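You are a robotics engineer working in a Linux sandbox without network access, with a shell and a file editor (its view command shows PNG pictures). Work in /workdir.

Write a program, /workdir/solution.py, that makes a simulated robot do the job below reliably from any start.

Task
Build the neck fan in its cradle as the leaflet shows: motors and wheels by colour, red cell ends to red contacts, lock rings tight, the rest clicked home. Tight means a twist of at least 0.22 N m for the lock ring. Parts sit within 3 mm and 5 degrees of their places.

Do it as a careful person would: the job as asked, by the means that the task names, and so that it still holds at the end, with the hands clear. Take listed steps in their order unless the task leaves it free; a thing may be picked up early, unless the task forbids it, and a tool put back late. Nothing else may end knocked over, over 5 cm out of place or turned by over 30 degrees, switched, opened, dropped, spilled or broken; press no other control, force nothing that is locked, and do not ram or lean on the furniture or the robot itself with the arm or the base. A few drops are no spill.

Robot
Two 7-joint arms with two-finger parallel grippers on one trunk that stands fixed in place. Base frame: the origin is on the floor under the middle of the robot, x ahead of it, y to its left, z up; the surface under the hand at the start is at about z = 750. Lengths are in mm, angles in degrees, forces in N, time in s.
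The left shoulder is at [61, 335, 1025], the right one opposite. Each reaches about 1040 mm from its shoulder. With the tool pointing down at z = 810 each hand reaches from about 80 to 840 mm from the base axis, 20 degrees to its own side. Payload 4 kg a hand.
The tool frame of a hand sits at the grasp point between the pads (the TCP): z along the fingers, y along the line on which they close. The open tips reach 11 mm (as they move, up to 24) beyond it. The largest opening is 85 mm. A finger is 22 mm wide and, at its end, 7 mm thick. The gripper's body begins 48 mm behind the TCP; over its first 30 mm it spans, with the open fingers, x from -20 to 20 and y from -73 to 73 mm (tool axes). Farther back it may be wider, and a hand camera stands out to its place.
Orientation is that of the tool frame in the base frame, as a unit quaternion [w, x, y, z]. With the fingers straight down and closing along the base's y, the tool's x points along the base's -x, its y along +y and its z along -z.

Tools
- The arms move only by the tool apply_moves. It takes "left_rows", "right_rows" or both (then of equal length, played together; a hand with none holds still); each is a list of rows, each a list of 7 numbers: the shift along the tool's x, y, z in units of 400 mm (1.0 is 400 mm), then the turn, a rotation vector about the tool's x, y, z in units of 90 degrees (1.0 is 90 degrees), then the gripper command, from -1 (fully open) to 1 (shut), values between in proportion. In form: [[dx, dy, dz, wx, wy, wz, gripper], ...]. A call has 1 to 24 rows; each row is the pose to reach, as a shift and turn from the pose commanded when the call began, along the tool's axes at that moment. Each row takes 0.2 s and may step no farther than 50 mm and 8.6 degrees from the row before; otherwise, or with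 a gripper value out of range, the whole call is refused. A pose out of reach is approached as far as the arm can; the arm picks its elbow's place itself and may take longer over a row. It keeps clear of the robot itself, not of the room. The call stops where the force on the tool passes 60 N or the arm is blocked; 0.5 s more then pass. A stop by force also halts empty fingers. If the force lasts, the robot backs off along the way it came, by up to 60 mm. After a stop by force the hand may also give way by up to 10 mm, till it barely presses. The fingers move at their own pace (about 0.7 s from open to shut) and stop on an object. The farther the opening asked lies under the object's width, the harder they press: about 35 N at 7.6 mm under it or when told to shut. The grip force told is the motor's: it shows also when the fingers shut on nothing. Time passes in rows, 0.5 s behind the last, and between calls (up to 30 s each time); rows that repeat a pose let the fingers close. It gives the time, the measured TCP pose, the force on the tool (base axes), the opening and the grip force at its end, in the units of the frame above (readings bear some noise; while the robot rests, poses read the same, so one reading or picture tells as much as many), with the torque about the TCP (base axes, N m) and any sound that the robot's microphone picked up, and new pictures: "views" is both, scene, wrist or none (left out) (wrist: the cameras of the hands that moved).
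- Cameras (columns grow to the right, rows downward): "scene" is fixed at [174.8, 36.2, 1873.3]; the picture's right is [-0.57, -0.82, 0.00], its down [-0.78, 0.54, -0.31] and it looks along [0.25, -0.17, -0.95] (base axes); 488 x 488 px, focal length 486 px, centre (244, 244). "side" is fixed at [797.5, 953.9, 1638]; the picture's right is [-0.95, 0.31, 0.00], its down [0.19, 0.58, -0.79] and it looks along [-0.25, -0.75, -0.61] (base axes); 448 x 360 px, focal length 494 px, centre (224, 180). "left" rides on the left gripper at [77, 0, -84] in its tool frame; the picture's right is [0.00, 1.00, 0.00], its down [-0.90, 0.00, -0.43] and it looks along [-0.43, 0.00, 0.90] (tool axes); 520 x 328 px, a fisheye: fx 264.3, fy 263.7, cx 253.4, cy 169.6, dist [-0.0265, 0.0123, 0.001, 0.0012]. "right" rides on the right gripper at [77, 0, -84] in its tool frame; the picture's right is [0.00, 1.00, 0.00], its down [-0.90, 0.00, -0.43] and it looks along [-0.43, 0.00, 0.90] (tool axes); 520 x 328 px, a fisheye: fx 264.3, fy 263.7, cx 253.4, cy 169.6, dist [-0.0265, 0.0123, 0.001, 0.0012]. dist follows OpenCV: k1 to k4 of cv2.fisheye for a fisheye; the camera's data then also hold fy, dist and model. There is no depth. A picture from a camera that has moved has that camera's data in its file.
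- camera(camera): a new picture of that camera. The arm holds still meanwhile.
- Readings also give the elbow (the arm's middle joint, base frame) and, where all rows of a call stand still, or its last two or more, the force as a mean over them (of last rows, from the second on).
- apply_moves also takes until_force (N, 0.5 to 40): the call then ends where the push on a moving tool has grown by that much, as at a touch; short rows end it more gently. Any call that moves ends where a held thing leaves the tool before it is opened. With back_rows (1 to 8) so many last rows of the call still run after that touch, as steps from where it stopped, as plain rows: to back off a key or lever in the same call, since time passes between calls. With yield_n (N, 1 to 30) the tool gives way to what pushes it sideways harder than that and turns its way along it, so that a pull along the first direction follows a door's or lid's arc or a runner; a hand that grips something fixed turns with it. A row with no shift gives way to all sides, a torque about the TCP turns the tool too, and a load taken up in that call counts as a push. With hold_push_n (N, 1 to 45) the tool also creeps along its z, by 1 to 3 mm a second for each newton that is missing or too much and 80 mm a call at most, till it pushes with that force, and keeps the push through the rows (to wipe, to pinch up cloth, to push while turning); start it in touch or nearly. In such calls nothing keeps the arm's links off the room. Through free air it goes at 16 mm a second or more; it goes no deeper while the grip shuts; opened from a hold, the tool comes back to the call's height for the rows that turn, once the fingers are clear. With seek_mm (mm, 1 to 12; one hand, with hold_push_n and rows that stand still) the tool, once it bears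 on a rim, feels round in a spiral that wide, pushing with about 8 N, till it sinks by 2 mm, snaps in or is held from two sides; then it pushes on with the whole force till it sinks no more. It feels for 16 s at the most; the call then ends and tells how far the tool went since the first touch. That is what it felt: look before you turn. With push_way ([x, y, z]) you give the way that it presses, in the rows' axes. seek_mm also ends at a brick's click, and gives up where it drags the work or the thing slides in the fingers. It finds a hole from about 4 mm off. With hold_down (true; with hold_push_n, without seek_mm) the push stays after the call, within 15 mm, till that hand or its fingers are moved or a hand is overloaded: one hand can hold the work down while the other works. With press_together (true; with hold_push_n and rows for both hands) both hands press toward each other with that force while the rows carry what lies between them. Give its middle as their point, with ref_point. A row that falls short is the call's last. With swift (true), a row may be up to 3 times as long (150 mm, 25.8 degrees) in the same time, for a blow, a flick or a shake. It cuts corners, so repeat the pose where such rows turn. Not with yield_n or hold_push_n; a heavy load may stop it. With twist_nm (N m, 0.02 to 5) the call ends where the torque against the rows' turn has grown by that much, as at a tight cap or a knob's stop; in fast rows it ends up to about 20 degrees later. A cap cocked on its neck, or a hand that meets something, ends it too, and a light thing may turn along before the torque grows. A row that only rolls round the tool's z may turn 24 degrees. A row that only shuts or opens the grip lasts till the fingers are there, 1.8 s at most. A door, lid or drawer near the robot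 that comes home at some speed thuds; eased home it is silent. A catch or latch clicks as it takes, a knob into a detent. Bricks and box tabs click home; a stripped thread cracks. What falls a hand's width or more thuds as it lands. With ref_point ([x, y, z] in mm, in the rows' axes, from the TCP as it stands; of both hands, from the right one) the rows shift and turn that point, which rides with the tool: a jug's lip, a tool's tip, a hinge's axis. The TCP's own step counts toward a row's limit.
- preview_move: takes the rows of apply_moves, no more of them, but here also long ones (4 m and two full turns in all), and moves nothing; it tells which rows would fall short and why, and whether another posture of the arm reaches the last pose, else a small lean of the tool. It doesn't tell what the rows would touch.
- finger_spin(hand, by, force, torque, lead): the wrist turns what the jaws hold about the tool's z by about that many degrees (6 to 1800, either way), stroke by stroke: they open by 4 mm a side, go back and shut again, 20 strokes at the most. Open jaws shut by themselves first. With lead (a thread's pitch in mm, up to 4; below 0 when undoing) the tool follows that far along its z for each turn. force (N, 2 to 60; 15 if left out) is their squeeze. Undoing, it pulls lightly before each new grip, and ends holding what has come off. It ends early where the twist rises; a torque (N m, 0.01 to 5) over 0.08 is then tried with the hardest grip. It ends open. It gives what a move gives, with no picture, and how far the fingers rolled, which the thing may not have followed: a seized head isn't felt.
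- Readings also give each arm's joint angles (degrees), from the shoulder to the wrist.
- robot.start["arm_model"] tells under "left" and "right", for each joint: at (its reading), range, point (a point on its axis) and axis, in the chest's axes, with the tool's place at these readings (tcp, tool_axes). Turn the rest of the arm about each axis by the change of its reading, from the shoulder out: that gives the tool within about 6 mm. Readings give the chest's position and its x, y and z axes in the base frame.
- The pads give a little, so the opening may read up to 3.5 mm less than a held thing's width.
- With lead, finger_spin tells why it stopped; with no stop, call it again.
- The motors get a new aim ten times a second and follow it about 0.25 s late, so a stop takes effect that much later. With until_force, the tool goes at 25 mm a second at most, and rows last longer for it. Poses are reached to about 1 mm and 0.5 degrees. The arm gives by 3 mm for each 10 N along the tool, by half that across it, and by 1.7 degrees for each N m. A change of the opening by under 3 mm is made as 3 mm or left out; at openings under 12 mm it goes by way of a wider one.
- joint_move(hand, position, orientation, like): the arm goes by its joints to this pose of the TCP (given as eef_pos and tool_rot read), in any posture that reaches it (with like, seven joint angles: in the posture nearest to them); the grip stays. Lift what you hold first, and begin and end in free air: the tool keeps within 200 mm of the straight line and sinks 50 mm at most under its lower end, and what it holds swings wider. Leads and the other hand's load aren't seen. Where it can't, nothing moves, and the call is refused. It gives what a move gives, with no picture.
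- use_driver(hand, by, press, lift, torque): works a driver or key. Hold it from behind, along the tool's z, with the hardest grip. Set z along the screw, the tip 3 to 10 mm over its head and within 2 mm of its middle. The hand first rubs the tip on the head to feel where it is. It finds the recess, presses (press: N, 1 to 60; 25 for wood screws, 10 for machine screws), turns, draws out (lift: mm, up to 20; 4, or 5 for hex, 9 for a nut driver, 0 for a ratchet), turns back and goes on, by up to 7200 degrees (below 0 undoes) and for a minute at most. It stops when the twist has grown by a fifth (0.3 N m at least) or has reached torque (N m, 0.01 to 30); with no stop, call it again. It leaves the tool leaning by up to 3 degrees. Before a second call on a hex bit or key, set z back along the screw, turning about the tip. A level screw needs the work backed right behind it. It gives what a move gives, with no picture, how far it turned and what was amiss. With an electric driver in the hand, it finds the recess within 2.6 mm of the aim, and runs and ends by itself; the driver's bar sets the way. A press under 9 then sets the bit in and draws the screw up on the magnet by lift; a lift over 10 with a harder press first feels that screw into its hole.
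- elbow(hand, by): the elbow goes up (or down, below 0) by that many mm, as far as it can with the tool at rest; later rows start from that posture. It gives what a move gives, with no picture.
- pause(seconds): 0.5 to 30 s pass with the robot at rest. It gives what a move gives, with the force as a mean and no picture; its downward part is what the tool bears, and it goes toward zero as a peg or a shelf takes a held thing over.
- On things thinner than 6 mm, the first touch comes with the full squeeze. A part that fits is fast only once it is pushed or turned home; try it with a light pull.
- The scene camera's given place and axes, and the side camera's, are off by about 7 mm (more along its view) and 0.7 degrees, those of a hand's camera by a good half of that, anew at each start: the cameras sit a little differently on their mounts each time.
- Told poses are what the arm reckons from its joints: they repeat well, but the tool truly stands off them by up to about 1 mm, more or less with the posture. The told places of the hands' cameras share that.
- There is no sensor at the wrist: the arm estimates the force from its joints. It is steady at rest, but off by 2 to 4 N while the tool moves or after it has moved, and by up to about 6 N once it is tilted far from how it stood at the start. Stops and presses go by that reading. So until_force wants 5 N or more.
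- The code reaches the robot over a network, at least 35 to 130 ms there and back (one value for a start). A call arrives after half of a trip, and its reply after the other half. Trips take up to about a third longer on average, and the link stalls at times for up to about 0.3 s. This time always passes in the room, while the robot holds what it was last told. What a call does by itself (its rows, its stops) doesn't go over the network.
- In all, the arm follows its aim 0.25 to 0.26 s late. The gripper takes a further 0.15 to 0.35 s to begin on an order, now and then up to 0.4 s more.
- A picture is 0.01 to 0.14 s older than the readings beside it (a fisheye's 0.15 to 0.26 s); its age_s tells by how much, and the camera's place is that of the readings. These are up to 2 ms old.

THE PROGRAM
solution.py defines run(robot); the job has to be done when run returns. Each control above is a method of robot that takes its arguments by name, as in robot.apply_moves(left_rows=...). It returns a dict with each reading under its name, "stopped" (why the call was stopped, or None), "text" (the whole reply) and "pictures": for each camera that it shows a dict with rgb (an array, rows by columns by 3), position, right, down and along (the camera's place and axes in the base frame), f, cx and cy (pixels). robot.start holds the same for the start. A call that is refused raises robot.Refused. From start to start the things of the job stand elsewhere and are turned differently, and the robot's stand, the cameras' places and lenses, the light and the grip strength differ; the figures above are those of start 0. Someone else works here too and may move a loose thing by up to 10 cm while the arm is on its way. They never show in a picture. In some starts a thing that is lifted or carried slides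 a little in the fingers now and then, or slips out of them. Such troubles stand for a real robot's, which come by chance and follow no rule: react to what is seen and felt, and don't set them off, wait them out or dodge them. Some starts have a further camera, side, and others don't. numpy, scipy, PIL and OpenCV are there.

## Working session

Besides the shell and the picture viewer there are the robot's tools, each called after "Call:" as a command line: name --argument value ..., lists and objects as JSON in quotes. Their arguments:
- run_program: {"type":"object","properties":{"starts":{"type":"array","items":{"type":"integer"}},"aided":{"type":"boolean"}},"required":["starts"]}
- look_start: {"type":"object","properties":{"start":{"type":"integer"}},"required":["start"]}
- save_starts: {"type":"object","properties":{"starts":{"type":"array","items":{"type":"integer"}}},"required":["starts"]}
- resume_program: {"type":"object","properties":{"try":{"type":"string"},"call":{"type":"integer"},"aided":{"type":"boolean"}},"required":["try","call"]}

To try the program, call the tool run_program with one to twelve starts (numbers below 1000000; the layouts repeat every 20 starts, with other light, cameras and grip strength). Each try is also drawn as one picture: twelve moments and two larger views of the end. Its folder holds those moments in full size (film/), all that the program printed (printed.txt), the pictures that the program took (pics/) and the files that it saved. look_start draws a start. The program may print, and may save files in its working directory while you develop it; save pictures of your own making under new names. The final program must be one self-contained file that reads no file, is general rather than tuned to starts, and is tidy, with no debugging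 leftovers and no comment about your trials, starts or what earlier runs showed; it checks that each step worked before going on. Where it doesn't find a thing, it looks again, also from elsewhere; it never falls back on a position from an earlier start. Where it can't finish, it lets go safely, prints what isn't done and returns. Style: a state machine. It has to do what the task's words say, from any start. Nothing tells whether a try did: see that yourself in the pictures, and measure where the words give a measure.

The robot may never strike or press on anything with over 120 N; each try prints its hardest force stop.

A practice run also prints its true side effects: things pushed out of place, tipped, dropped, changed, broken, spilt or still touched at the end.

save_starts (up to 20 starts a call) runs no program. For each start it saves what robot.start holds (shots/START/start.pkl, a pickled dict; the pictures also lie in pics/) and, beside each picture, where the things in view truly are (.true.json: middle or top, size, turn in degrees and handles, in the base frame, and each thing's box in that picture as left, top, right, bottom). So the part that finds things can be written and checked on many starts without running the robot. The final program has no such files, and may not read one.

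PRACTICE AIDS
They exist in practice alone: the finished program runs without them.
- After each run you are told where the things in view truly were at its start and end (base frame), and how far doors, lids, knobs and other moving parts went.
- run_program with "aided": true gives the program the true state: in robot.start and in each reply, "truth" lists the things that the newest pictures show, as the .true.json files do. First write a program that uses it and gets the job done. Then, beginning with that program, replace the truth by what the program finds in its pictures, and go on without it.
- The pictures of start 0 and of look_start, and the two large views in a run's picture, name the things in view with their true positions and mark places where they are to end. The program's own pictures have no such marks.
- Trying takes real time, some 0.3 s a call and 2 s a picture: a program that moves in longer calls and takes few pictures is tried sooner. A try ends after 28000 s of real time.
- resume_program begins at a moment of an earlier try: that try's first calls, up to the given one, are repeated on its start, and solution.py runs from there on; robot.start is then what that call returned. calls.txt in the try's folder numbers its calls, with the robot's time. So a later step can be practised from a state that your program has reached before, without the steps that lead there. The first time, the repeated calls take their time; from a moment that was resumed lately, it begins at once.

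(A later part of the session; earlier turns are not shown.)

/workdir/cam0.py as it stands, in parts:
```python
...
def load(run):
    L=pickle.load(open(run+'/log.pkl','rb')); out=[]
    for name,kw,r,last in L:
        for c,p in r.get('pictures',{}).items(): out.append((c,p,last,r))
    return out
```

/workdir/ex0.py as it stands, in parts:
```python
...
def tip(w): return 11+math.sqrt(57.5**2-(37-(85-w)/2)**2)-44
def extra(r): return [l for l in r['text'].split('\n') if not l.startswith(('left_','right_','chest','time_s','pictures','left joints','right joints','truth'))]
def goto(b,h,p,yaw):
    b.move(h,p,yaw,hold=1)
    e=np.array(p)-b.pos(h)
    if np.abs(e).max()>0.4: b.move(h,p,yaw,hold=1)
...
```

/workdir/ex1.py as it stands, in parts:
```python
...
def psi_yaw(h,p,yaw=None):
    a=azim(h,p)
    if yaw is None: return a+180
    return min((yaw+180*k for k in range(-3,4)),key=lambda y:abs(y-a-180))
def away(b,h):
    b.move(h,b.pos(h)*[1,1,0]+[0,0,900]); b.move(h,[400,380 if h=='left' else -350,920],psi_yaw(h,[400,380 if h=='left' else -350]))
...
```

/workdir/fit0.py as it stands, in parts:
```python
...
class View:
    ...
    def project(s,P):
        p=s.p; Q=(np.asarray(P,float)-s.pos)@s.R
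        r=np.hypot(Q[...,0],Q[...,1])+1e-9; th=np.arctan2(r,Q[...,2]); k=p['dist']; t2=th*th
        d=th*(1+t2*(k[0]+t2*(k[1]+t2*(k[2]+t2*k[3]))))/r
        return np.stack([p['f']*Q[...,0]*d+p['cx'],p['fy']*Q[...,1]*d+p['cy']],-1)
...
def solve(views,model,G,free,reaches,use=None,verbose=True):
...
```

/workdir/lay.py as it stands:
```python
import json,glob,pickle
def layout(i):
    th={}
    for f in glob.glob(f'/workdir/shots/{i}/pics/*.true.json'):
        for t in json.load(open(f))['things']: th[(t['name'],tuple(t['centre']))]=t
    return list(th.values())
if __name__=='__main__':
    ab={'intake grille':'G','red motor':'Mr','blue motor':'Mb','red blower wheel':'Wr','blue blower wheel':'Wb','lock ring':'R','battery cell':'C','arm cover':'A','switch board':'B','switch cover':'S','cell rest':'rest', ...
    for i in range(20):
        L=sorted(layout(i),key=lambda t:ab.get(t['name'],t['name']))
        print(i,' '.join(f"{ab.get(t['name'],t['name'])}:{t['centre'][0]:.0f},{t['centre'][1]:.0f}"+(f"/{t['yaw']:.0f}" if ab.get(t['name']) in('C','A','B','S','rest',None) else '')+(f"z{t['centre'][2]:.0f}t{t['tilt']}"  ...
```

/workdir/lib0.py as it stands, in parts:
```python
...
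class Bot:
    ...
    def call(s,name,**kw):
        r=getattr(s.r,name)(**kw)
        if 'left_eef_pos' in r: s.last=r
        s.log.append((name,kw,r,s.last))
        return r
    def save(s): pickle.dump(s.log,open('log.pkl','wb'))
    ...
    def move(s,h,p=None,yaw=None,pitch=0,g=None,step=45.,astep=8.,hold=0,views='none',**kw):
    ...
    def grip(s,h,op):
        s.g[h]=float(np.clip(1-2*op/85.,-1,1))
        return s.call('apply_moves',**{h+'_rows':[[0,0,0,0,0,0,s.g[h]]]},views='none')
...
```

Call:
resume_program --try "012_start19" --call 31 --aided true

```text
start 19: the program ran to its end; ended at 188 s after 119 calls; force stops 0; side effects: nf wheel blue is still touched; picture: runs/014_start19/film.png
truly, at the start (base frame, mm): intake grille middle [383.0, -267.0, 759.0], turned 101.0 degrees; intake grille middle [467.0, 404.0, 759.0], turned -57.0 degrees; red motor middle [302.0, -97.0, 761.0], turned -18.0 degrees; blue motor middle [362.0, 117.0, 761.0], turned -22.0 degrees; red blower wheel middle [376.0, -155.0, 761.0], turned 168.0 degrees; blue blower wheel middle [391.0, 236.0, 761.0], turned -63.0 degrees; lock ring middle [481.0, -354.0, 758.0], turned -109.0 degrees; lock ring middle [623.0, 299.0, 758.0], turned -161.0 degrees; battery cell middle [541.0, -164.0, 763.0], turned -96.0 degrees; battery cell middle [710.0, 167.0, 759.0], turned 71.0 degrees; arm cover middle [565.0, -217.0, 759.0], turned -92.0 degrees; arm cover middle [637.0, 444.0, 759.0], turned -15.0 degrees; switch board middle [240.0, 91.0, 764.0], turned -37.0 degrees; switch cover middle [658.0, -329.0, 759.0], turned 113.0 degrees; cell rest middle [570.0, -165.0, 754.0], turned -4.0 degrees; neck band middle [550.0, 21.0, 772.0], turned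 0.0 degrees
truly, at the end (base frame, mm): intake grille middle [383.0, -267.0, 759.0], turned 101.0 degrees; intake grille middle [467.0, 404.0, 759.0], turned -57.0 degrees; red motor middle [482.0, -75.0, 781.0], turned -26.0 degrees; blue motor middle [618.0, -75.0, 780.0], turned -24.0 degrees; red blower wheel middle [376.0, -155.0, 761.0], turned 168.0 degrees; blue blower wheel middle [619.0, -75.0, 806.0], turned -82.0 degrees; lock ring middle [481.0, -354.0, 758.0], turned -109.0 degrees; lock ring middle [623.0, 299.0, 758.0], turned -161.0 degrees; battery cell middle [541.0, -164.0, 763.0], turned -96.0 degrees; battery cell middle [710.0, 167.0, 759.0], turned 71.0 degrees; arm cover middle [565.0, -217.0, 759.0], turned -92.0 degrees; arm cover middle [637.0, 444.0, 759.0], turned -15.0 degrees; switch board middle [240.0, 91.0, 764.0], turned -37.0 degrees; switch cover middle [658.0, -329.0, 759.0], turned 113.0 degrees; neck band middle [550.0, 21.0, 772.0], turned 0.0 degrees; cell rest middle [570.0, -165.0, 754.0], turned -4.0 degrees
open t=76.4 l [617.6, -74.3, 806.1] [0.3, -0.0, 144.1] F [0.1, -0.8, -0.7] T [0.1, 0.02, 0.1] op 20.7 gf 0.0  
   T [('blue motor', [618.0, -75.0, 780.0], 0, [769.0, 790.0])]
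grasp [390.3 236.4 787.1]
[0, 0] [0.6 0.3] [0.8 0. ] [-1.  3.] 12.9:4 12.8:6 12.7:7
[1, 0] [1.6 0. ] [ 1.7 -0.2] [-1.  0.] 12.1:2 12.1:4 7.1:0 5.9:0 5.9:3 5.9:5 5.9:6 5.3:6
[-1, 0] [-0.9  0.9] [-0.8 -0.1] [-0. -0.] 10.2:1 8.7:2 8.4:5 8.4:6
[0, 1] [-0.2  0.5] [0.2 0.4] [ 0. -0.] 10.5:-0 9.3:-0 8.8:0 8.7:2 8.7:5 6.0:0 4.8:3 4.8:4 4.7:6
[0, -1] [ 0.  -1.2] [ 0.2 -0.4] [0. 1.] 11.3:-2 8.8:-0 8.3:-0 6.8:2 6.3:3 5.1:4 5.1:6
[0, -2] [-0.3 -2.2] [ 1.2 -2. ] [ 0. -0.] 10.5:-1 7.9:0 7.0:1 7.0:2 6.7:4 6.4:4 6.0:6
[-2, 0] [-1.2 -0.3] [-0.2  0.3] [3. 1.] 10.9:1 9.2:1 8.3:2 8.2:4 4.7:2 4.7:5 4.6:7
[0, 0] [0.9 0.4] [0.3 0.2] [-2.  1.] 9.7:2 8.9:2 7.9:1 5.5:1 5.1:2 5.0:4 5.0:5 5.0:8
   T [('blue motor', [618.0, -75.0, 780.0], 0, [769.0, 790.0]), ('blue blower wheel', [619.0, -75.0, 805.0], 6, [791.0, 819.0])]
```

```bash
cd /workdir && cat >> ex1.py <<'E'
def tr(b,h,names):
    r=b.pic(h); T=r['truth']; T=T['things'] if isinstance(T,dict) else T
    print('   T',[(x['name'],x['centre'],x['tilt'],x['foot_top_z']) for x in T if x['name'] in names])
def prof(b,h,zt,step,fmax,n=30):
    f0=np.array(b.last[h+'_contact_force']); out=[]; p0=b.pos(h)
    for i in range(n):
        r=b.rel(h,[0,0,-step]); f=np.array(r[h+'_contact_force'])-f0; d=b.pos(h)[2]-zt; e=[x for x in extra(r) if 'so far' not in x]
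        if f[2]>1.5 or e: out.append(f"{d:.1f}:{f[2]:.0f}"+(str(e) if e else ''))
        if f[2]>fmax or r['stopped']: break
    print('  prof',' '.join(out),'side',np.round(f[:2]),np.round(b.pos(h)[:2]-p0[:2],1))
def fetch(b,h,c,w,tz,xy,z0=750):
    y=psi_yaw(h,c); b.g[h]=1-2*(w+16)/85
    b.move(h,[*c,870],y); goto(b,h,[*c,z0+tz+tip(w)+30],y); goto(b,h,[*c,z0+tz+tip(w)],y); b.grip(h,0); pg=b.pos(h)
    b.move(h,[*c,870],y); y=psi_yaw(h,xy); b.move(h,[*xy,870],y); return y,pg[2]-z0
def tippress(b,h,xy,ztop,fmax=28):
    y=b.yaw(h); b.move(h,[*xy,ztop+tip(0)+16],y); b.grip(h,0); goto(b,h,[*xy,ztop+tip(0)+9],y); prof(b,h,ztop+tip(0),1.5,fmax); b.move(h,[*xy,870],y)
E
cat > solution.py <<'E'
import sys; sys.path.insert(0,'/workdir')
from ex1 import *
def run(robot):
    b=Bot(robot); by=21; h='left'
    red,blue=np.array([482,by-96.]),np.array([618,by-96.])
    try:
        prof(b,h,812,1.5,4); b.grip(h,32); b.rel(h,[0,0,50],2); tr(b,h,['blue blower wheel']); tippress(b,h,blue,797); tr(b,h,['blue blower wheel']); away(b,h)
        h='right'; b.move(h,[*red,870],psi_yaw(h,red)); tippress(b,h,red,790); tr(b,h,['red motor'])
        y,dz=fetch(b,h,[376,-155],24,13,red); goto(b,h,[*(red+[1.2,-1]),775+dz+19],y); prof(b,h,775+dz,1.5,4); b.grip(h,32); b.rel(h,[0,0,50],2); tr(b,h,['red blower wheel']); tippress(b,h,red+[1.2,-1],797); tr(b,h,['red blower wheel'])
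        y,dz=fetch(b,h,[383,-267],43,11,red); goto(b,h,[*red,783+dz+8],y); prof(b,h,783+dz,1.2,30); b.grip(h,52); b.rel(h,[0,0,50],2); tr(b,h,['intake grille']); away(b,h)
        h='left'; y,dz=fetch(b,h,[467,404],43,11,blue); goto(b,h,[*(blue+[-2,1.5]),783+dz+8],y); prof(b,h,783+dz,1.2,6); b.grip(h,52); b.rel(h,[0,0,50],2); tr(b,h,['intake grille']); tippress(b,h,blue,801); tr(b,h,['intake grille']); away(b,h)
    finally: b.save()
E
```

```text
(no output)
```

Call:
resume_program --try "014_start19" --call 118 --aided true

```text
start 19: the program ran to its end; ended at 340 s after 179 calls; force stops 0; side effects: none; picture: runs/015_start19/film.png
truly, at the start (base frame, mm): intake grille middle [383.0, -267.0, 759.0], turned 101.0 degrees; intake grille middle [467.0, 404.0, 759.0], turned -57.0 degrees; red motor middle [302.0, -97.0, 761.0], turned -18.0 degrees; blue motor middle [362.0, 117.0, 761.0], turned -22.0 degrees; red blower wheel middle [376.0, -155.0, 761.0], turned 168.0 degrees; blue blower wheel middle [391.0, 236.0, 761.0], turned -63.0 degrees; lock ring middle [481.0, -354.0, 758.0], turned -109.0 degrees; lock ring middle [623.0, 299.0, 758.0], turned -161.0 degrees; battery cell middle [541.0, -164.0, 763.0], turned -96.0 degrees; battery cell middle [710.0, 167.0, 759.0], turned 71.0 degrees; arm cover middle [565.0, -217.0, 759.0], turned -92.0 degrees; arm cover middle [637.0, 444.0, 759.0], turned -15.0 degrees; switch board middle [240.0, 91.0, 764.0], turned -37.0 degrees; switch cover middle [658.0, -329.0, 759.0], turned 113.0 degrees; cell rest middle [570.0, -165.0, 754.0], turned -4.0 degrees; neck band middle [550.0, 21.0, 772.0], turned 0.0 degrees
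truly, at the end (base frame, mm): intake grille middle [481.0, -75.0, 792.0], turned 122.0 degrees; intake grille middle [616.0, -75.0, 797.0], turned -104.0 degrees; red motor middle [482.0, -75.0, 780.0], turned -26.0 degrees; red blower wheel middle [482.0, -75.0, 786.0], turned 176.0 degrees; blue blower wheel middle [619.0, -75.0, 791.0], turned -84.0 degrees; lock ring middle [481.0, -354.0, 758.0], turned -109.0 degrees; lock ring middle [623.0, 299.0, 758.0], turned -161.0 degrees; battery cell middle [541.0, -164.0, 763.0], turned -96.0 degrees; battery cell middle [710.0, 167.0, 759.0], turned 71.0 degrees; arm cover middle [565.0, -217.0, 759.0], turned -92.0 degrees; arm cover middle [637.0, 444.0, 759.0], turned -15.0 degrees; switch board middle [240.0, 91.0, 764.0], turned -37.0 degrees; switch cover middle [658.0, -329.0, 759.0], turned 113.0 degrees; cell rest middle [560.0, 215.0, 754.0], turned 0.0 degrees; cell rest middle [570.0, -165.0, 754.0], turned -4.0 degrees; neck band middle [550.0, 21.0, 772.0], turned 0.0 degrees
  prof 6.1:2 6.1:5 side [-0.  2.] [0.3 0.4]
   T [('blue blower wheel', [620.0, -77.0, 791.0], 15, [773.0, 809.0])]
  prof 6.6:4 6.6:5 6.5:8 6.5:9 6.5:12 6.5:12 6.4:15 6.4:16 6.4:18 6.4:19 6.3:22 6.3:23 6.3:26 6.4:27 6.3:30 side [-8.  5.] [ 1.4 -0.7]
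   T [('blue blower wheel', [620.0, -77.0, 791.0], 16, [773.0, 809.0])]
  prof 0.9:4 0.5:7 0.4:10 0.4:12 0.3:16 0.2:18 -0.6:17['heard: snap'] -0.6:21 -0.6:23 -0.6:26 -0.6:28 side [-5. -5.] [-0.5  0.4]
   T [('red motor', [482.0, -75.0, 780.0], 0, [769.0, 790.0])]
  prof 15.1:2 13.6:2 11.2:4 side [-3.  0.] [ 0.  -0.5]
   T [('red blower wheel', [481.0, -76.0, 791.0], 9, [775.0, 806.0])]
  prof 5.6:2 5.3:4 5.2:6 0.6:3 0.5:5 0.4:9 0.4:10 0.3:14 0.2:16 -0.5:19['heard: snap'] -0.5:20 -0.6:24 -0.6:26 -0.6:31 side [-9. -5.] [ 0.1 -0.3]
   T [('red blower wheel', [482.0, -75.0, 786.0], 0, [775.0, 797.0])]
  prof 4.0:2 0.6:2 -0.1:3 -0.2:6 -0.3:8 -0.3:10 -0.3:12 -0.3:15 -0.3:17 -0.4:19 -0.4:21 -0.6:22 -1.7:23 -1.8:25 -3.5:22 -5.0:22 -6.4:22 -6.6:22 -6.7:24 -6.7:28 -6.7:30 -6.7:32 side [-5. -4.] [1.2 1.2]
   T [('intake grille', [483.0, -75.0, 792.0], 0, [783.0, 801.0]), ('intake grille', [467.0, 404.0, 759.0], 0, [750.0, 768.0])]
  prof 5.2:3 5.1:4 5.0:6 5.0:7 side [-2.  2.] [0.8 0.6]
   T [('intake grille', [482.0, -75.0, 792.0], 0, [783.0, 801.0]), ('intake grille', [616.0, -74.0, 797.0], 5, [785.0, 808.0])]
  prof 5.4:2 5.1:4 5.0:4 4.7:6 4.6:8 4.3:9 4.1:12['heard: pop'] 4.1:12 4.0:15 3.9:15 3.9:16 3.8:19 3.7:21 3.7:22 3.5:24 3.5:24 3.4:27 3.4:28 3.3:31['heard: snap'] side [-7.  5.] [ 2.2 -2.3]
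   T [('intake grille', [481.0, -75.0, 792.0], 0, [783.0, 801.0]), ('intake grille', [616.0, -75.0, 797.0], 3, [786.0, 807.0])]
```

```bash
cd /workdir
cat >> ex1.py <<'E'
def rowsxy(b,h,pts,**kw):
    R=b.R(h); p0=b.pos(h)
    rows=[[float(x) for x in (*(R.T@np.array([p[0]-p0[0],p[1]-p0[1],p[2]])/400),0,0,0,b.g[h])] for p in pts]
    return b.call('apply_moves',**{h+'_rows':rows},views='none',**kw)
def tw(b,h,name):
    r=b.pic(h); T=r['truth']; T=T['things'] if isinstance(T,dict) else T
    return [(x['centre'],x['tilt']) for x in T if x['name']==name]
E
cat > solution.py <<'E'
import sys; sys.path.insert(0,'/workdir')
from ex1 import *
def run(robot):
    b=Bot(robot); by=21; h='left'; c=np.array([618,by-96.]); y=b.yaw(h); N='blue blower wheel'
    try:
        b.g[h]=1
        for i in range(10):
            if i:
                a=i*2.4; off=1.4*np.array([np.cos(a),np.sin(a)])
                b.grip(h,32); goto(b,h,[*c,835],y); b.move(h,[*c,788+tip(24)],y,until_force=6); b.grip(h,0); b.move(h,[*c,812+12],y); goto(b,h,[*(c+off),822],y)
            b.rel(h,[0,0,-(b.pos(h)[2]-812)],6,until_force=5); z1=b.pos(h)[2]-812
            b.grip(h,32); b.move(h,[*c,845],y); t1=tw(b,h,N); b.grip(h,0)
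            zt=797+tip(0); goto(b,h,[*c,zt+13],y); b.rel(h,[0,0,-14],8,until_force=5); z2=b.pos(h)[2]-zt; f2=b.last[h+'_contact_force'][2]; ex=[]
            if z2>2.5:
                if i%2==0:
                    ang=np.arange(1,21)*2*np.pi/8; rad=np.minimum(np.arange(1,21)*0.6,4.5); rad[-2:]=[2,0]
                    r=rowsxy(b,h,[(c[0]+q*np.cos(t),c[1]+q*np.sin(t),-2) for t,q in zip(ang,rad)]); ex=['own',b.last[h+'_contact_force']]+extra(r)
                else:
                    t0=b.last['time_s']; r=b.call('apply_moves',**{h+'_rows':[[0,0,0,0,0,0,1]]*3},hold_push_n=9,seek_mm=6,views='none'); ex=['seek',round(r['time_s']-t0)]+extra(r)
            z3=b.pos(h)[2]-zt; b.move(h,[*c,845],y); t2=tw(b,h,N)
            print(i,round(z1,1),t1,round(z2,1),f2,round(z3,1),t2,[str(e)[:60] for e in ex])
    finally: b.save()
E
```

```text
(no output)
```

Call:
resume_program --try "014_start19" --call 118 --aided true

```text
start 19: the program ran to its end; ended at 362 s after 172 calls; force stops 0; side effects: none; picture: runs/016_start19/film.png
truly, at the start (base frame, mm): intake grille middle [383.0, -267.0, 759.0], turned 101.0 degrees; intake grille middle [467.0, 404.0, 759.0], turned -57.0 degrees; red motor middle [302.0, -97.0, 761.0], turned -18.0 degrees; blue motor middle [362.0, 117.0, 761.0], turned -22.0 degrees; red blower wheel middle [376.0, -155.0, 761.0], turned 168.0 degrees; blue blower wheel middle [391.0, 236.0, 761.0], turned -63.0 degrees; lock ring middle [481.0, -354.0, 758.0], turned -109.0 degrees; lock ring middle [623.0, 299.0, 758.0], turned -161.0 degrees; battery cell middle [541.0, -164.0, 763.0], turned -96.0 degrees; battery cell middle [710.0, 167.0, 759.0], turned 71.0 degrees; arm cover middle [565.0, -217.0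, 759.0], turned -92.0 degrees; arm cover middle [637.0, 444.0, 759.0], turned -15.0 degrees; switch board middle [240.0, 91.0, 764.0], turned -37.0 degrees; switch cover middle [658.0, -329.0, 759.0], turned 113.0 degrees; cell rest middle [570.0, -165.0, 754.0], turned -4.0 degrees; neck band middle [550.0, 21.0, 772.0], turned 0.0 degrees
truly, at the end (base frame, mm): intake grille middle [383.0, -267.0, 759.0], turned 101.0 degrees; intake grille middle [467.0, 404.0, 759.0], turned -57.0 degrees; red motor middle [482.0, -75.0, 781.0], turned -25.0 degrees; red blower wheel middle [376.0, -155.0, 761.0], turned 168.0 degrees; blue blower wheel middle [618.0, -75.0, 786.0], turned -83.0 degrees; lock ring middle [481.0, -354.0, 758.0], turned -109.0 degrees; lock ring middle [623.0, 299.0, 758.0], turned -161.0 degrees; battery cell middle [541.0, -164.0, 763.0], turned -96.0 degrees; battery cell middle [710.0, 167.0, 759.0], turned 71.0 degrees; arm cover middle [565.0, -217.0, 759.0], turned -92.0 degrees; arm cover middle [637.0, 444.0, 759.0], turned -15.0 degrees; switch board middle [240.0, 91.0, 764.0], turned -37.0 degrees; switch cover middle [658.0, -329.0, 759.0], turned 113.0 degrees; neck band middle [550.0, 21.0, 772.0], turned 0.0 degrees; cell rest middle [570.0, -165.0, 754.0], turned -4.0 degrees; neck fan leaflet middle [821.0, -88.0, 883.0], turned -94.0 degrees
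0 6.3 [([618.0, -77.0, 791.0], 8)] 5.7 0.7 3.3 [([618.0, -75.0, 787.0], 0)] ['own', '[0.2, 0.4, -0.5]']
1 0.9 [([617.0, -75.0, 787.0], 0)] 1.1 3.4 1.1 [([617.0, -75.0, 787.0], 0)] []
2 0.8 [([618.0, -76.0, 787.0], 0)] 1.1 2.9 1.1 [([617.0, -76.0, 787.0], 0)] []
3 3.4 [([618.0, -75.0, 787.0], 0)] 0.9 3.6 0.9 [([618.0, -75.0, 787.0], 0)] []
4 0.5 [([617.0, -75.0, 787.0], 0)] 1.0 3.5 1.0 [([618.0, -75.0, 787.0], 0)] []
5 4.7 [([618.0, -75.0, 791.0], 6)] 5.1 1.7 -0.1 [([618.0, -75.0, 786.0], 0)] ['seek', '4', 'the left tool went since the first touch: [-3.3, 0.5, -5.2]', 'heard: snap', 'stopped in row 3 (left hand): it sank and bears again, or is']
6 9.1 [([618.0, -75.0, 786.0], 0)] -0.0 3.1 -0.0 [([618.0, -75.0, 786.0], 0)] []
7 8.0 [([618.0, -75.0, 786.0], 0)] -0.1 2.8 -0.1 [([618.0, -75.0, 786.0], 0)] []
8 3.2 [([618.0, -75.0, 786.0], 0)] -0.1 1.4 -0.1 [([618.0, -75.0, 786.0], 0)] []
9 7.1 [([618.0, -75.0, 786.0], 0)] -0.1 2.8 -0.1 [([618.0, -75.0, 786.0], 0)] []
```

Call:
save_starts --starts '[20,21,22,23,24,25,26,27,28,29,30,31,32,33,34,35,36,37,38,39]'

```text
shots/20: start.pkl, pics/000_scene.true.json, pics/000_right.true.json, pics/000_left.true.json, pics/000_side.true.json
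shots/21: start.pkl, pics/000_scene.true.json, pics/000_right.true.json, pics/000_left.true.json, pics/000_side.true.json
shots/22: start.pkl, pics/000_scene.true.json, pics/000_right.true.json, pics/000_left.true.json, pics/000_side.true.json
shots/23: start.pkl, pics/000_scene.true.json, pics/000_right.true.json, pics/000_left.true.json, pics/000_side.true.json
shots/24: start.pkl, pics/000_scene.true.json, pics/000_right.true.json, pics/000_left.true.json, pics/000_side.true.json
shots/25: start.pkl, pics/000_scene.true.json, pics/000_right.true.json, pics/000_left.true.json, pics/000_side.true.json
shots/26: start.pkl, pics/000_scene.true.json, pics/000_right.true.json, pics/000_left.true.json, pics/000_side.true.json
shots/27: start.pkl, pics/000_scene.true.json, pics/000_right.true.json, pics/000_left.true.json, pics/000_side.true.json
shots/28: start.pkl, pics/000_scene.true.json, pics/000_right.true.json, pics/000_left.true.json, pics/000_side.true.json
shots/29: start.pkl, pics/000_scene.true.json, pics/000_right.true.json, pics/000_left.true.json, pics/000_side.true.json
shots/30: start.pkl, pics/000_scene.true.json, pics/000_right.true.json, pics/000_left.true.json, pics/000_side.true.json
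shots/31: start.pkl, pics/000_scene.true.json, pics/000_right.true.json, pics/000_left.true.json, pics/000_side.true.json
shots/32: start.pkl, pics/000_scene.true.json, pics/000_right.true.json, pics/000_left.true.json, pics/000_side.true.json
shots/33: start.pkl, pics/000_scene.true.json, pics/000_right.true.json, pics/000_left.true.json, pics/000_side.true.json
shots/34: start.pkl, pics/000_scene.true.json, pics/000_right.true.json, pics/000_left.true.json, pics/000_side.true.json
shots/35: start.pkl, pics/000_scene.true.json, pics/000_right.true.json, pics/000_left.true.json, pics/000_side.true.json
shots/36: start.pkl, pics/000_scene.true.json, pics/000_right.true.json, pics/000_left.true.json, pics/000_side.true.json
shots/37: start.pkl, pics/000_scene.true.json, pics/000_right.true.json, pics/000_left.true.json, pics/000_side.true.json
shots/38: start.pkl, pics/000_scene.true.json, pics/000_right.true.json, pics/000_left.true.json, pics/000_side.true.json
shots/39: start.pkl, pics/000_scene.true.json, pics/000_right.true.json, pics/000_left.true.json, pics/000_side.true.json
```

```bash
cd /workdir
python3 - <<'E'
from parts0 import *
ims=[]
for n,(t,V) in groups.items():
    v=V[1]; u=v.project(np.array(t['centre'])).astype(int); u=np.clip(u,[70,60],[450,268])
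    ims.append(cv2.resize(v.rgb[u[1]-60:u[1]+60,u[0]-70:u[0]+70],None,fx=2,fy=2,interpolation=cv2.INTER_CUBIC))
print(list(groups))
cv2.imwrite('v/a.png',np.vstack([np.hstack(ims[:4]),np.hstack(ims[4:8])])[...,::-1])
E
```

```text
Traceback (most recent call last):
  File "<stdin>", line 4, in <module>
KeyError: 'centre'
```

View /workdir/v/a.png

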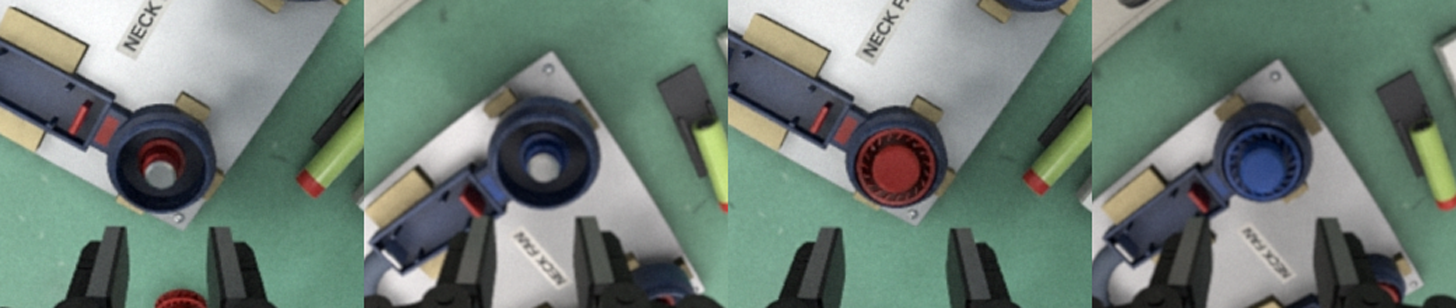

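```bash
cd /workdir && python3 - <<'E'
from parts0 import *
ims=[]
for n,(t,V) in groups.items():
    if 'centre' not in t: continue
    v=V[1]; u=v.project(np.array(t['centre'])).astype(int); u=np.clip(u,[70,60],[450,268])
    ims.append(cv2.resize(v.rgb[u[1]-60:u[1]+60,u[0]-70:u[0]+70],None,fx=2,fy=2,interpolation=cv2.INTER_CUBIC))
print(list(groups))
top=np.vstack([np.hstack(ims[:4]),np.hstack(ims[4:8])])
S=[pickle.load(open(f'shots/{i}/start.pkl','rb'))['pictures'][h]['rgb'] for i,h in ((21,'left'),(27,'right'))]
bot=cv2.resize(np.hstack(S),(1120,353))
cv2.imwrite('v/a.png',np.vstack([top,bot])[...,::-1])
E
```

```text
['red motor', 'intake grille', 'switch cover', 'red blower wheel', 'arm cover', 'battery cell', 'switch board', 'lock ring', 'hand']
```

View /workdir/v/a.png

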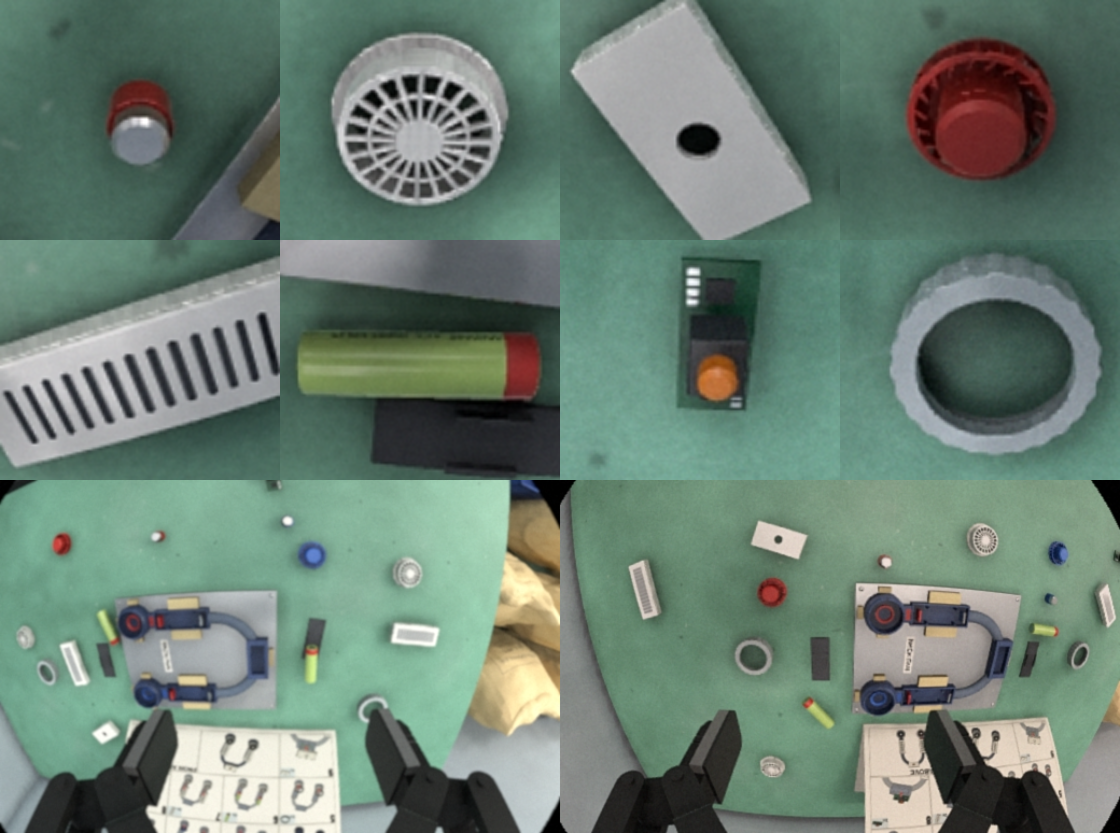

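```bash
cd /workdir && cat > col1.py <<'E'
import pickle,json,numpy as np,cv2
from collections import defaultdict
import matplotlib; matplotlib.use('Agg'); import matplotlib.pyplot as plt
def feats(rgb):
    a=np.log(cv2.GaussianBlur(rgb.astype(np.float32),(0,0),0.7)+6); f=np.dstack([a[...,0]-a[...,1],a[...,2]-a[...,1],a.mean(2)])
    s=f[:200].reshape(-1,3); m=(s[:,0]<-0.15)&(s[:,1]<-0.02)&(s[:,1]>-0.45)&(s[:,2]>4)
    return f-np.median(s[m],0),np.median(s[m],0)
D=defaultdict(list)
for i in range(40):
    s=pickle.load(open(f'shots/{i}/start.pkl','rb'))
    for h in('left','right'):
        f,t=feats(s['pictures'][h]['rgb']); D['T'].append(t[None])
        for x in json.load(open(f'shots/{i}/pics/000_{h}.true.json'))['things']:
            l,tp,r,b=x['box']
            if b>200 or l<90 or r>430 or tp<3: continue
            cx,cy=(l+r)/2,(tp+b)/2; k=0.3 if 'motor' not in x['name'] and 'ring' not in x['name'] else 0.5
            p=f[int(cy-k*(b-tp)):int(cy+k*(b-tp))+1,int(cx-k*(r-l)):int(cx+k*(r-l))+1].reshape(-1,3)
            D[x['name']].append(p[np.random.randint(len(p),size=150)])
T=np.vstack(D.pop('T')); print(T.min(0),T.max(0))
fig,ax=plt.subplots(3,4,figsize=(14,9))
for a,(n,p) in zip(ax.flat,D.items()):
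    p=np.vstack(p); a.scatter(p[:,0],p[:,1],c=p[:,2],s=1,vmin=-1.3,vmax=0.6,cmap='jet'); a.set_title(n); a.set_xlim(-0.6,1.9); a.set_ylim(-0.9,1.1); a.grid()
plt.tight_layout(); plt.savefig('v/a.png',dpi=80)
E
python3 col1.py
```

```text
Traceback (most recent call last):
  File "/workdir/col1.py", line 3, in <module>
    import matplotlib; matplotlib.use('Agg'); import matplotlib.pyplot as plt
    ^^^^^^^^^^^^^^^^^
ModuleNotFoundError: No module named 'matplotlib'
```

```bash
cd /workdir && python3 - <<'E'
s=open('col1.py').read().replace("import matplotlib; matplotlib.use('Agg'); import matplotlib.pyplot as plt\n","")
s=s[:s.index('fig,ax')]+'''
tiles=[]
for n,p in D.items():
    p=np.vstack(p); im=np.full((240,300,3),255,np.uint8); X=lambda u:((u+0.6)*120).astype(int); Y=lambda v:((1.1-v)*120).astype(int)
    for g in np.arange(-1,2.1,0.5):
        g=np.array(g); c=(120,120,120) if g==0 else (215,215,215); cv2.line(im,(int(X(g)),0),(int(X(g)),240),c); cv2.line(im,(0,int(Y(g))),(300,int(Y(g))),c)
    c=cv2.applyColorMap(np.clip((p[:,2]+1.3)/1.9*255,0,255).astype(np.uint8),cv2.COLORMAP_JET)[:,0]
    im[np.clip(Y(p[:,1]),0,239),np.clip(X(p[:,0]),0,299)]=c; cv2.putText(im,n,(130,15),0,0.5,(0,0,0)); cv2.rectangle(im,(0,0),(299,239),(0,0,0)); tiles.append(im)
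tiles+=[tiles[0]*0]*12
cv2.imwrite('v/a.png',np.vstack([np.hstack(tiles[i:i+4]) for i in (0,4,8)]))
'''
open('col1.py','w').write(s)
E
python3 col1.py
```

```text
Traceback (most recent call last):
  File "/workdir/col1.py", line 13, in <module>
    l,tp,r,b=x['box']
             ~^^^^^^^
KeyError: 'box'
```

View /workdir/v/a.png

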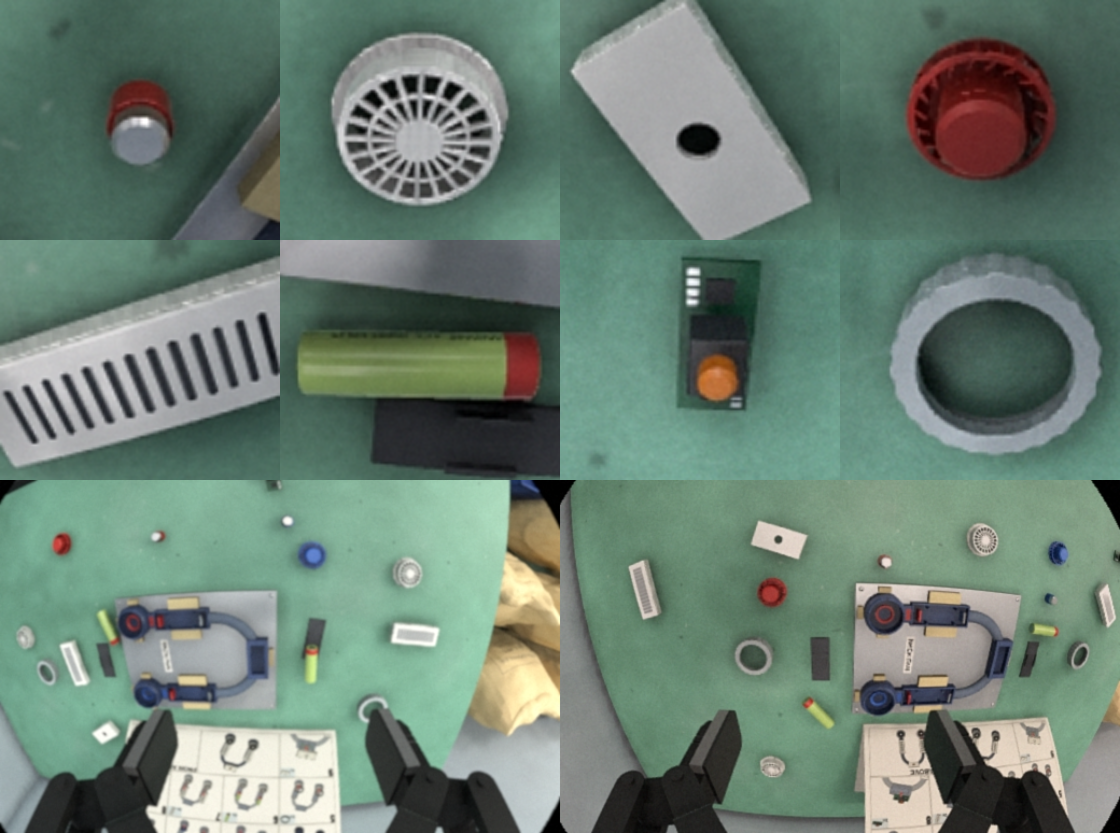

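```bash
cd /workdir && sed -i "s/l,tp,r,b=x\['box'\]/l,tp,r,b=x.get('box',(0,0,0,999))/" col1.py && python3 col1.py
```

```text
[-0.38181114 -0.23359156  4.651293  ] [-0.21352005 -0.04257154  5.2853518 ]
```

View /workdir/v/a.png

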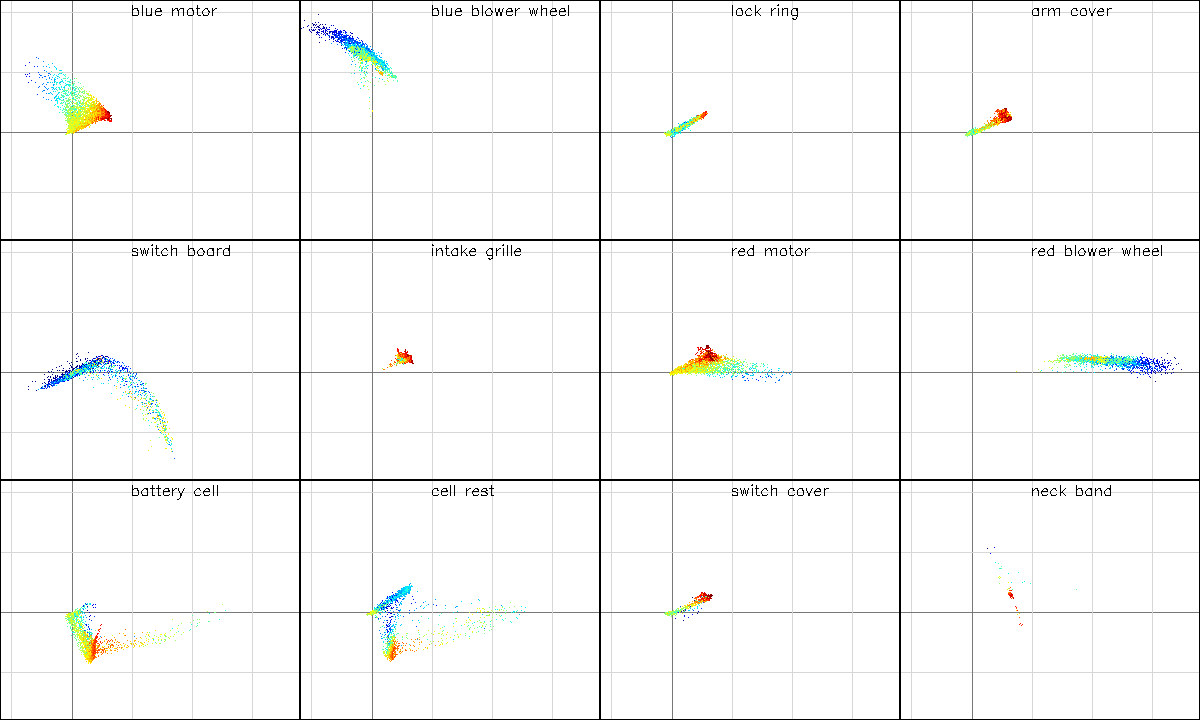

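```bash
cd /workdir && df -h . | tail -1 && mkdir -p src && cat > src/a_geometry.py <<'E'
"""Builds the neck fan in its cradle, in the order that the leaflet shows.

The hand cameras find the parts and the band by colour, and measure them by fitting
their edges. Touch and the sound of the clicks tell whether a part has gone home.
Lengths are in mm, angles in degrees and forces in N.
"""
import itertools
import math
import re
from dataclasses import dataclass, field, replace
from enum import Enum, auto

import cv2
import numpy as np
from scipy.spatial.transform import Rotation

TABLE_Z = 750.0
PLATE_Z = TABLE_Z + 8.0
WORK_AREA = (170.0, 880.0, -700.0, 700.0)
UP = np.array([0.0, 0.0, 1.0])


# ---------------------------------------------------------------- geometry

def turn(x=0.0, y=0.0, z=0.0):
    """The rotation matrix of a rotation vector."""
    return Rotation.from_rotvec([x, y, z], degrees=True).as_matrix()


def rotation_vector(matrix):
    return Rotation.from_matrix(matrix).as_rotvec(degrees=True)


def wrap(angle, period=360.0):
    return (angle + period / 2) % period - period / 2


def ramp(value, zero, one):
    return np.clip((value - zero) / (one - zero), 0.0, 1.0)


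def distance(a, b):
    """The distance of two points as seen from above."""
    return math.hypot(a[0] - b[0], a[1] - b[1])


@dataclass(frozen=True, eq=False)
class Pose:
    at: np.ndarray
    axes: np.ndarray

    @staticmethod
    def of(x=0.0, y=0.0, z=0.0, yaw=0.0, pitch=0.0):
        return Pose(np.array([x, y, z], float), turn(z=yaw) @ turn(y=pitch))

    def __matmul__(self, other):
        return Pose(self(other.at), self.axes @ other.axes)

    def __call__(self, points):
        return np.asarray(points, float) @ self.axes.T + self.at

    def shifted(self, shift):
        return Pose(self.at + shift, self.axes)

    @property
    def inverse(self):
        return Pose(-self.axes.T @ self.at, self.axes.T)

    @property
    def yaw(self):
        return math.degrees(math.atan2(-self.axes[0, 1], self.axes[1, 1]))

    @property
    def pitch(self):
        return -math.degrees(math.asin(self.axes[2, 0]))


def outline(size, spacing=2.5):
    """Points and tangents round a circle (size: radius) or a box (size: half sides)."""
    if np.isscalar(size):
        angles = np.linspace(0, 2 * np.pi, max(6, int(2 * np.pi * size / spacing)), endpoint=False)
        cos, sin = np.cos(angles), np.sin(angles)
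        return size * np.column_stack([cos, sin]), np.column_stack([-sin, cos])
    corners = np.array([[-1, -1], [1, -1], [1, 1], [-1, 1]]) * size
    points, tangents = [], []
    for a, b in zip(corners, np.roll(corners, -1, axis=0)):
        length = np.linalg.norm(b - a)
        count = max(1, int(length / spacing))
        points.append(a + np.outer((np.arange(count) + 0.5) / count, b - a))
        tangents.append(np.tile((b - a) / length, (count, 1)))
    return np.vstack(points), np.vstack(tangents)


def at_height(points, z):
    return np.column_stack([points, np.full(len(points), z)])


def within(size, x, y, margin=0.0):
    if np.isscalar(size):
        return np.hypot(x, y) < size + margin
    return (np.abs(x) < size[0] + margin) & (np.abs(y) < size[1] + margin)


@dataclass(frozen=True)
class Solid:
    """An upright cylinder or box, hollow down to `floor` if it has a `bore`."""
    size: object
    bottom: float
    top: float
    shows: str = "top"
    bore: object = None
    floor: float = -1.0
    x: float = 0.0
    y: float = 0.0

    def moved(self, x, y, z=0.0):
        return replace(self, x=self.x + x, y=self.y + y, bottom=self.bottom + z,
                       top=self.top + z, floor=self.floor + z)

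    def contains(self, points, skin=0.25):
        x, y, z = points[..., 0] - self.x, points[..., 1] - self.y, points[..., 2]
        inside = within(self.size, x, y, -skin) & (z > self.bottom - skin) & (z < self.top - skin)
        if self.bore is not None:
            inside &= ~(within(self.bore, x, y, skin) & (z > self.floor - skin))
        return inside

    def edges(self):
        rims = {"top": (self.size, self.top), "foot": (self.size, self.bottom), "bore": (self.bore, self.top)}
        for name in self.shows.split():
            size, z = rims[name]
            points, tangents = outline(size)
            yield at_height(points + (self.x, self.y), z), at_height(tangents, 0.0)


class Body:
    """A thing made of solids."""

    def __init__(self, *solids):
        self.solids = solids
        self.height = max(solid.top for solid in solids)
        self.hull = np.vstack([at_height(outline(solid.size)[0] + (solid.x, solid.y), z)
                               for solid in solids for z in (solid.bottom, solid.top)])

    def edges(self, eye):
        """Points and tangents of the edges that can be seen from `eye`."""
        points, tangents = map(np.vstack, zip(*(edge for solid in self.solids for edge in solid.edges())))
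        rays = (eye - points) / np.linalg.norm(eye - points, axis=1, keepdims=True)
        sight = points[:, None] + rays[:, None] * np.arange(0, 45, 0.8)[:, None]
        seen = ~np.any([solid.contains(sight).any(axis=1) for solid in self.solids], axis=0)
        return points[seen], tangents[seen]


class Rod(Body):
    """A lying cylinder along x, with a stripe near its end."""

    def __init__(self, radius, half_length, stripe):
        super().__init__(Solid((half_length, radius), 0, 2 * radius, shows=""))
        self.radius, self.half_length, self.stripe = radius, half_length, stripe

    def edges(self, eye):
        radius, half = self.radius, self.half_length
        facing = math.atan2(eye[2] - radius, eye[1])
        grazing = math.acos(radius / math.hypot(eye[2] - radius, eye[1]))
        along = np.linspace(2 - half, half - 2, 24)
        arc = facing + np.linspace(-1.1, 1.1, 11)
        xs = np.concatenate([along, along] + [np.full(len(arc), x) for x in (-half, self.stripe, half)])
        angles = np.concatenate([np.full(len(along), facing + side * grazing) for side in (-1, 1)] + [arc] * 3)
        points = np.column_stack([xs, radius * np.cos(angles), radius * (1 + np.sin(angles))])
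        tangents = np.column_stack([0 * xs, -np.sin(angles), np.cos(angles)])
        tangents[:2 * len(along)] = (1, 0, 0)
        return points, tangents


def finger_reach(opening):
    """How far the fingertips stand beyond the TCP."""
    return math.sqrt(57.5 ** 2 - (opening / 2 - 5.5) ** 2) - 33.0


E
cat > src/b_things.py <<'E'
# ---------------------------------------------------------------- the things

@dataclass(frozen=True, eq=False)
class Probe:
    """Points on or round a thing, of which at least `share` should show a colour."""
    colour: str
    z: float
    points: np.ndarray
    share: float = 1.0


def loop(size):
    return outline(size, spacing=7.0)[0]


def disc(radius):
    return np.vstack([[(0.0, 0.0)], loop(radius / 2), loop(radius)])


def grid(xs, ys):
    return np.array(list(itertools.product(xs, ys)), float)


@dataclass(frozen=True, eq=False)
class Kind:
    """A sort of part. Its frame lies under its middle, with x along its length."""
    name: str
    body: Body
    probes: tuple
    width: float            # between the fingers
    grip_z: float           # of the fingertips over its foot
    rim: float              # how far over its seat it first meets something when it is off centre
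    rests: float            # how far over its seat it stands before it is pushed or screwed home
    push: float = 0.0       # the most that its click may need; 0 if it has none
    period: float = 0.0     # the turn after which it looks the same; 0 if it is round
    play: float = 6.0       # by how much the fingers may open in the band


def motor(colour):
    return Kind(f"{colour} motor",
                Body(Solid(8.8, 0, 13, "top foot"), Solid(7.6, 13, 19.5), Solid(6.0, 19.5, 21.2)),
                (Probe("grey", 20, disc(3), 0.6), Probe(colour, 8, disc(10), 0.2),
                 Probe("not table", 13, disc(6)), Probe("table", 10, loop(20))),
                width=15.0, grip_z=14.0, rim=4.5, rests=1.2, push=28.0, play=5.5)


def wheel(colour):
    return Kind(f"{colour} wheel",
                Body(Solid(20.3, 0, 10.1, "top foot bore", 18.2, 1.5), Solid(11.9, 0, 20), Solid(9.9, 20, 22)),
                (Probe(colour, 21, disc(8)), Probe(colour, 10, loop(16)), Probe(f"not {colour}", 8, loop(27))),
                width=23.8, grip_z=12.0, rim=15.5, rests=1.2, push=28.0, play=7.0)


def cover(name, length, marks, push):
    return Kind(name, Body(Solid((length, 16.85), 5.2, 18.3, "top foot"), Solid((length - 3, 14), 0, 5.2, "")),
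                (Probe("pale", 18, grid(np.linspace(6 - length, length - 6, 7), (-13, 13))),
                 Probe("pale", 18, grid((4 - length, length - 4), (-10, 0, 10))),
                 Probe("not pale", 12, grid(np.linspace(6 - length, length - 6, 7), (-24, 24))),
                 Probe("not pale", 12, grid((-8 - length, length + 8), (-10, 0, 10))), marks),
                width=33.9, grip_z=9.0, rim=5.0, rests=1.2, push=push, period=180.0, play=10.0)


RED_MOTOR, BLUE_MOTOR = motor("red"), motor("blue")
RED_WHEEL, BLUE_WHEEL = wheel("red"), wheel("blue")
GRILLE = Kind("intake grille", Body(Solid(25.0, 3, 4.2), Solid(21.4, 0, 17.4)),
              (Probe("grey", 17, disc(13)), Probe("pale", 13, loop(19.5), 0.9),
               Probe("not grey", 9, loop(31))),
              width=42.8, grip_z=9.0, rim=4.0, rests=0.0, play=10.0)
RING = Kind("lock ring", Body(Solid(28.9, 0, 15.3, "top foot bore", 21.9)),
            (Probe("grey", 14, loop(25.4), 0.9), Probe("not grey", 6, disc(10)), Probe("not grey", 8, loop(37))),
            width=58.0, grip_z=5.0, rim=11.0, rests=3.5, play=10.0)
CELL = Kind("cell", Rod(9.0, 32.5, 23.8),
            (Probe("lime", 12, grid(np.linspace(-27, 17, 7), (-4, 4)), 0.9), Probe("red", 12, grid((28,), (-3, 3)), 0.8),
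             Probe("not lime", 11, grid((-24, 0, 24), (-15, 15))), Probe("not lime", 11, grid((-39, 39), (-4, 4)))),
            width=18.0, grip_z=6.0, rim=15.5, rests=5.7, push=18.0, period=360.0, play=6.0)
ARM_COVER = cover("arm cover", 45.6, Probe("grey", 18, grid((-28, -14, 0, 14, 28), (0,))), push=28.0)
BOARD = Kind("switch board",
             Body(Solid((24.8, 10.9), 0, 3.2, "top foot"), Solid((8.9, 8.0), 3.2, 18.7), Solid(5.0, 18.7, 27.0)),
             (Probe("orange", 25, disc(3), 0.7), Probe("dark", 4, grid((-20, -14, 14, 20), (-5, 0, 5)), 0.8),
              Probe("not dark", 4, grid((-20, -12, 12, 20), (-17, 17)))),
             width=16.0, grip_z=11.5, rim=10.5, rests=1.2, push=24.0, period=180.0, play=8.0)
SWITCH_COVER = cover("switch cover", 33.8, Probe("not pale", 18, disc(2), 0.6), push=32.0)
KINDS = (RED_MOTOR, BLUE_MOTOR, RED_WHEEL, BLUE_WHEEL, GRILLE, RING, CELL, ARM_COVER, BOARD, SWITCH_COVER)

# The band's frame lies on the cradle's plate, with y from the pods to the nape.
RED_X, BLUE_X, POD_Y, TRAY_Y, NAPE_Y = -68.0, 68.0, -95.7, -11.9, 108.0
PLATE = Solid((107.0, 136.2), -8, 0, y=1.1)
CRADLE = [PLATE, Solid((14.8, 3.7), 0, 9.6, "top foot", y=129.5)] + [
    block.moved(x, 0) for x in (RED_X, BLUE_X) for block in (
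        Solid((8.2, 24.9), 0, 9.5, "top foot", x=-25.7, y=-6.9),
        Solid((8.2, 24.9), 0, 9.5, "top foot", x=25.7, y=-6.9),
        Solid((3.7, 8.9), 0, 9.6, "top foot", x=-33.2, y=POD_Y),
        Solid((3.7, 8.9), 0, 9.6, "top foot", x=33.2, y=POD_Y),
        Solid((8.9, 3.7), 0, 9.6, "top foot", y=POD_Y - 33.2))]
BAND = [Solid((33.8, 16.8), 0, 18.4, "top foot bore", (25.3, 11.3), 5, y=NAPE_Y)] + [
    solid.moved(x, 0) for x in (RED_X, BLUE_X) for solid in (
        Solid(13.1, 3, 15.0, "top bore", 9.0, 3, y=POD_Y),
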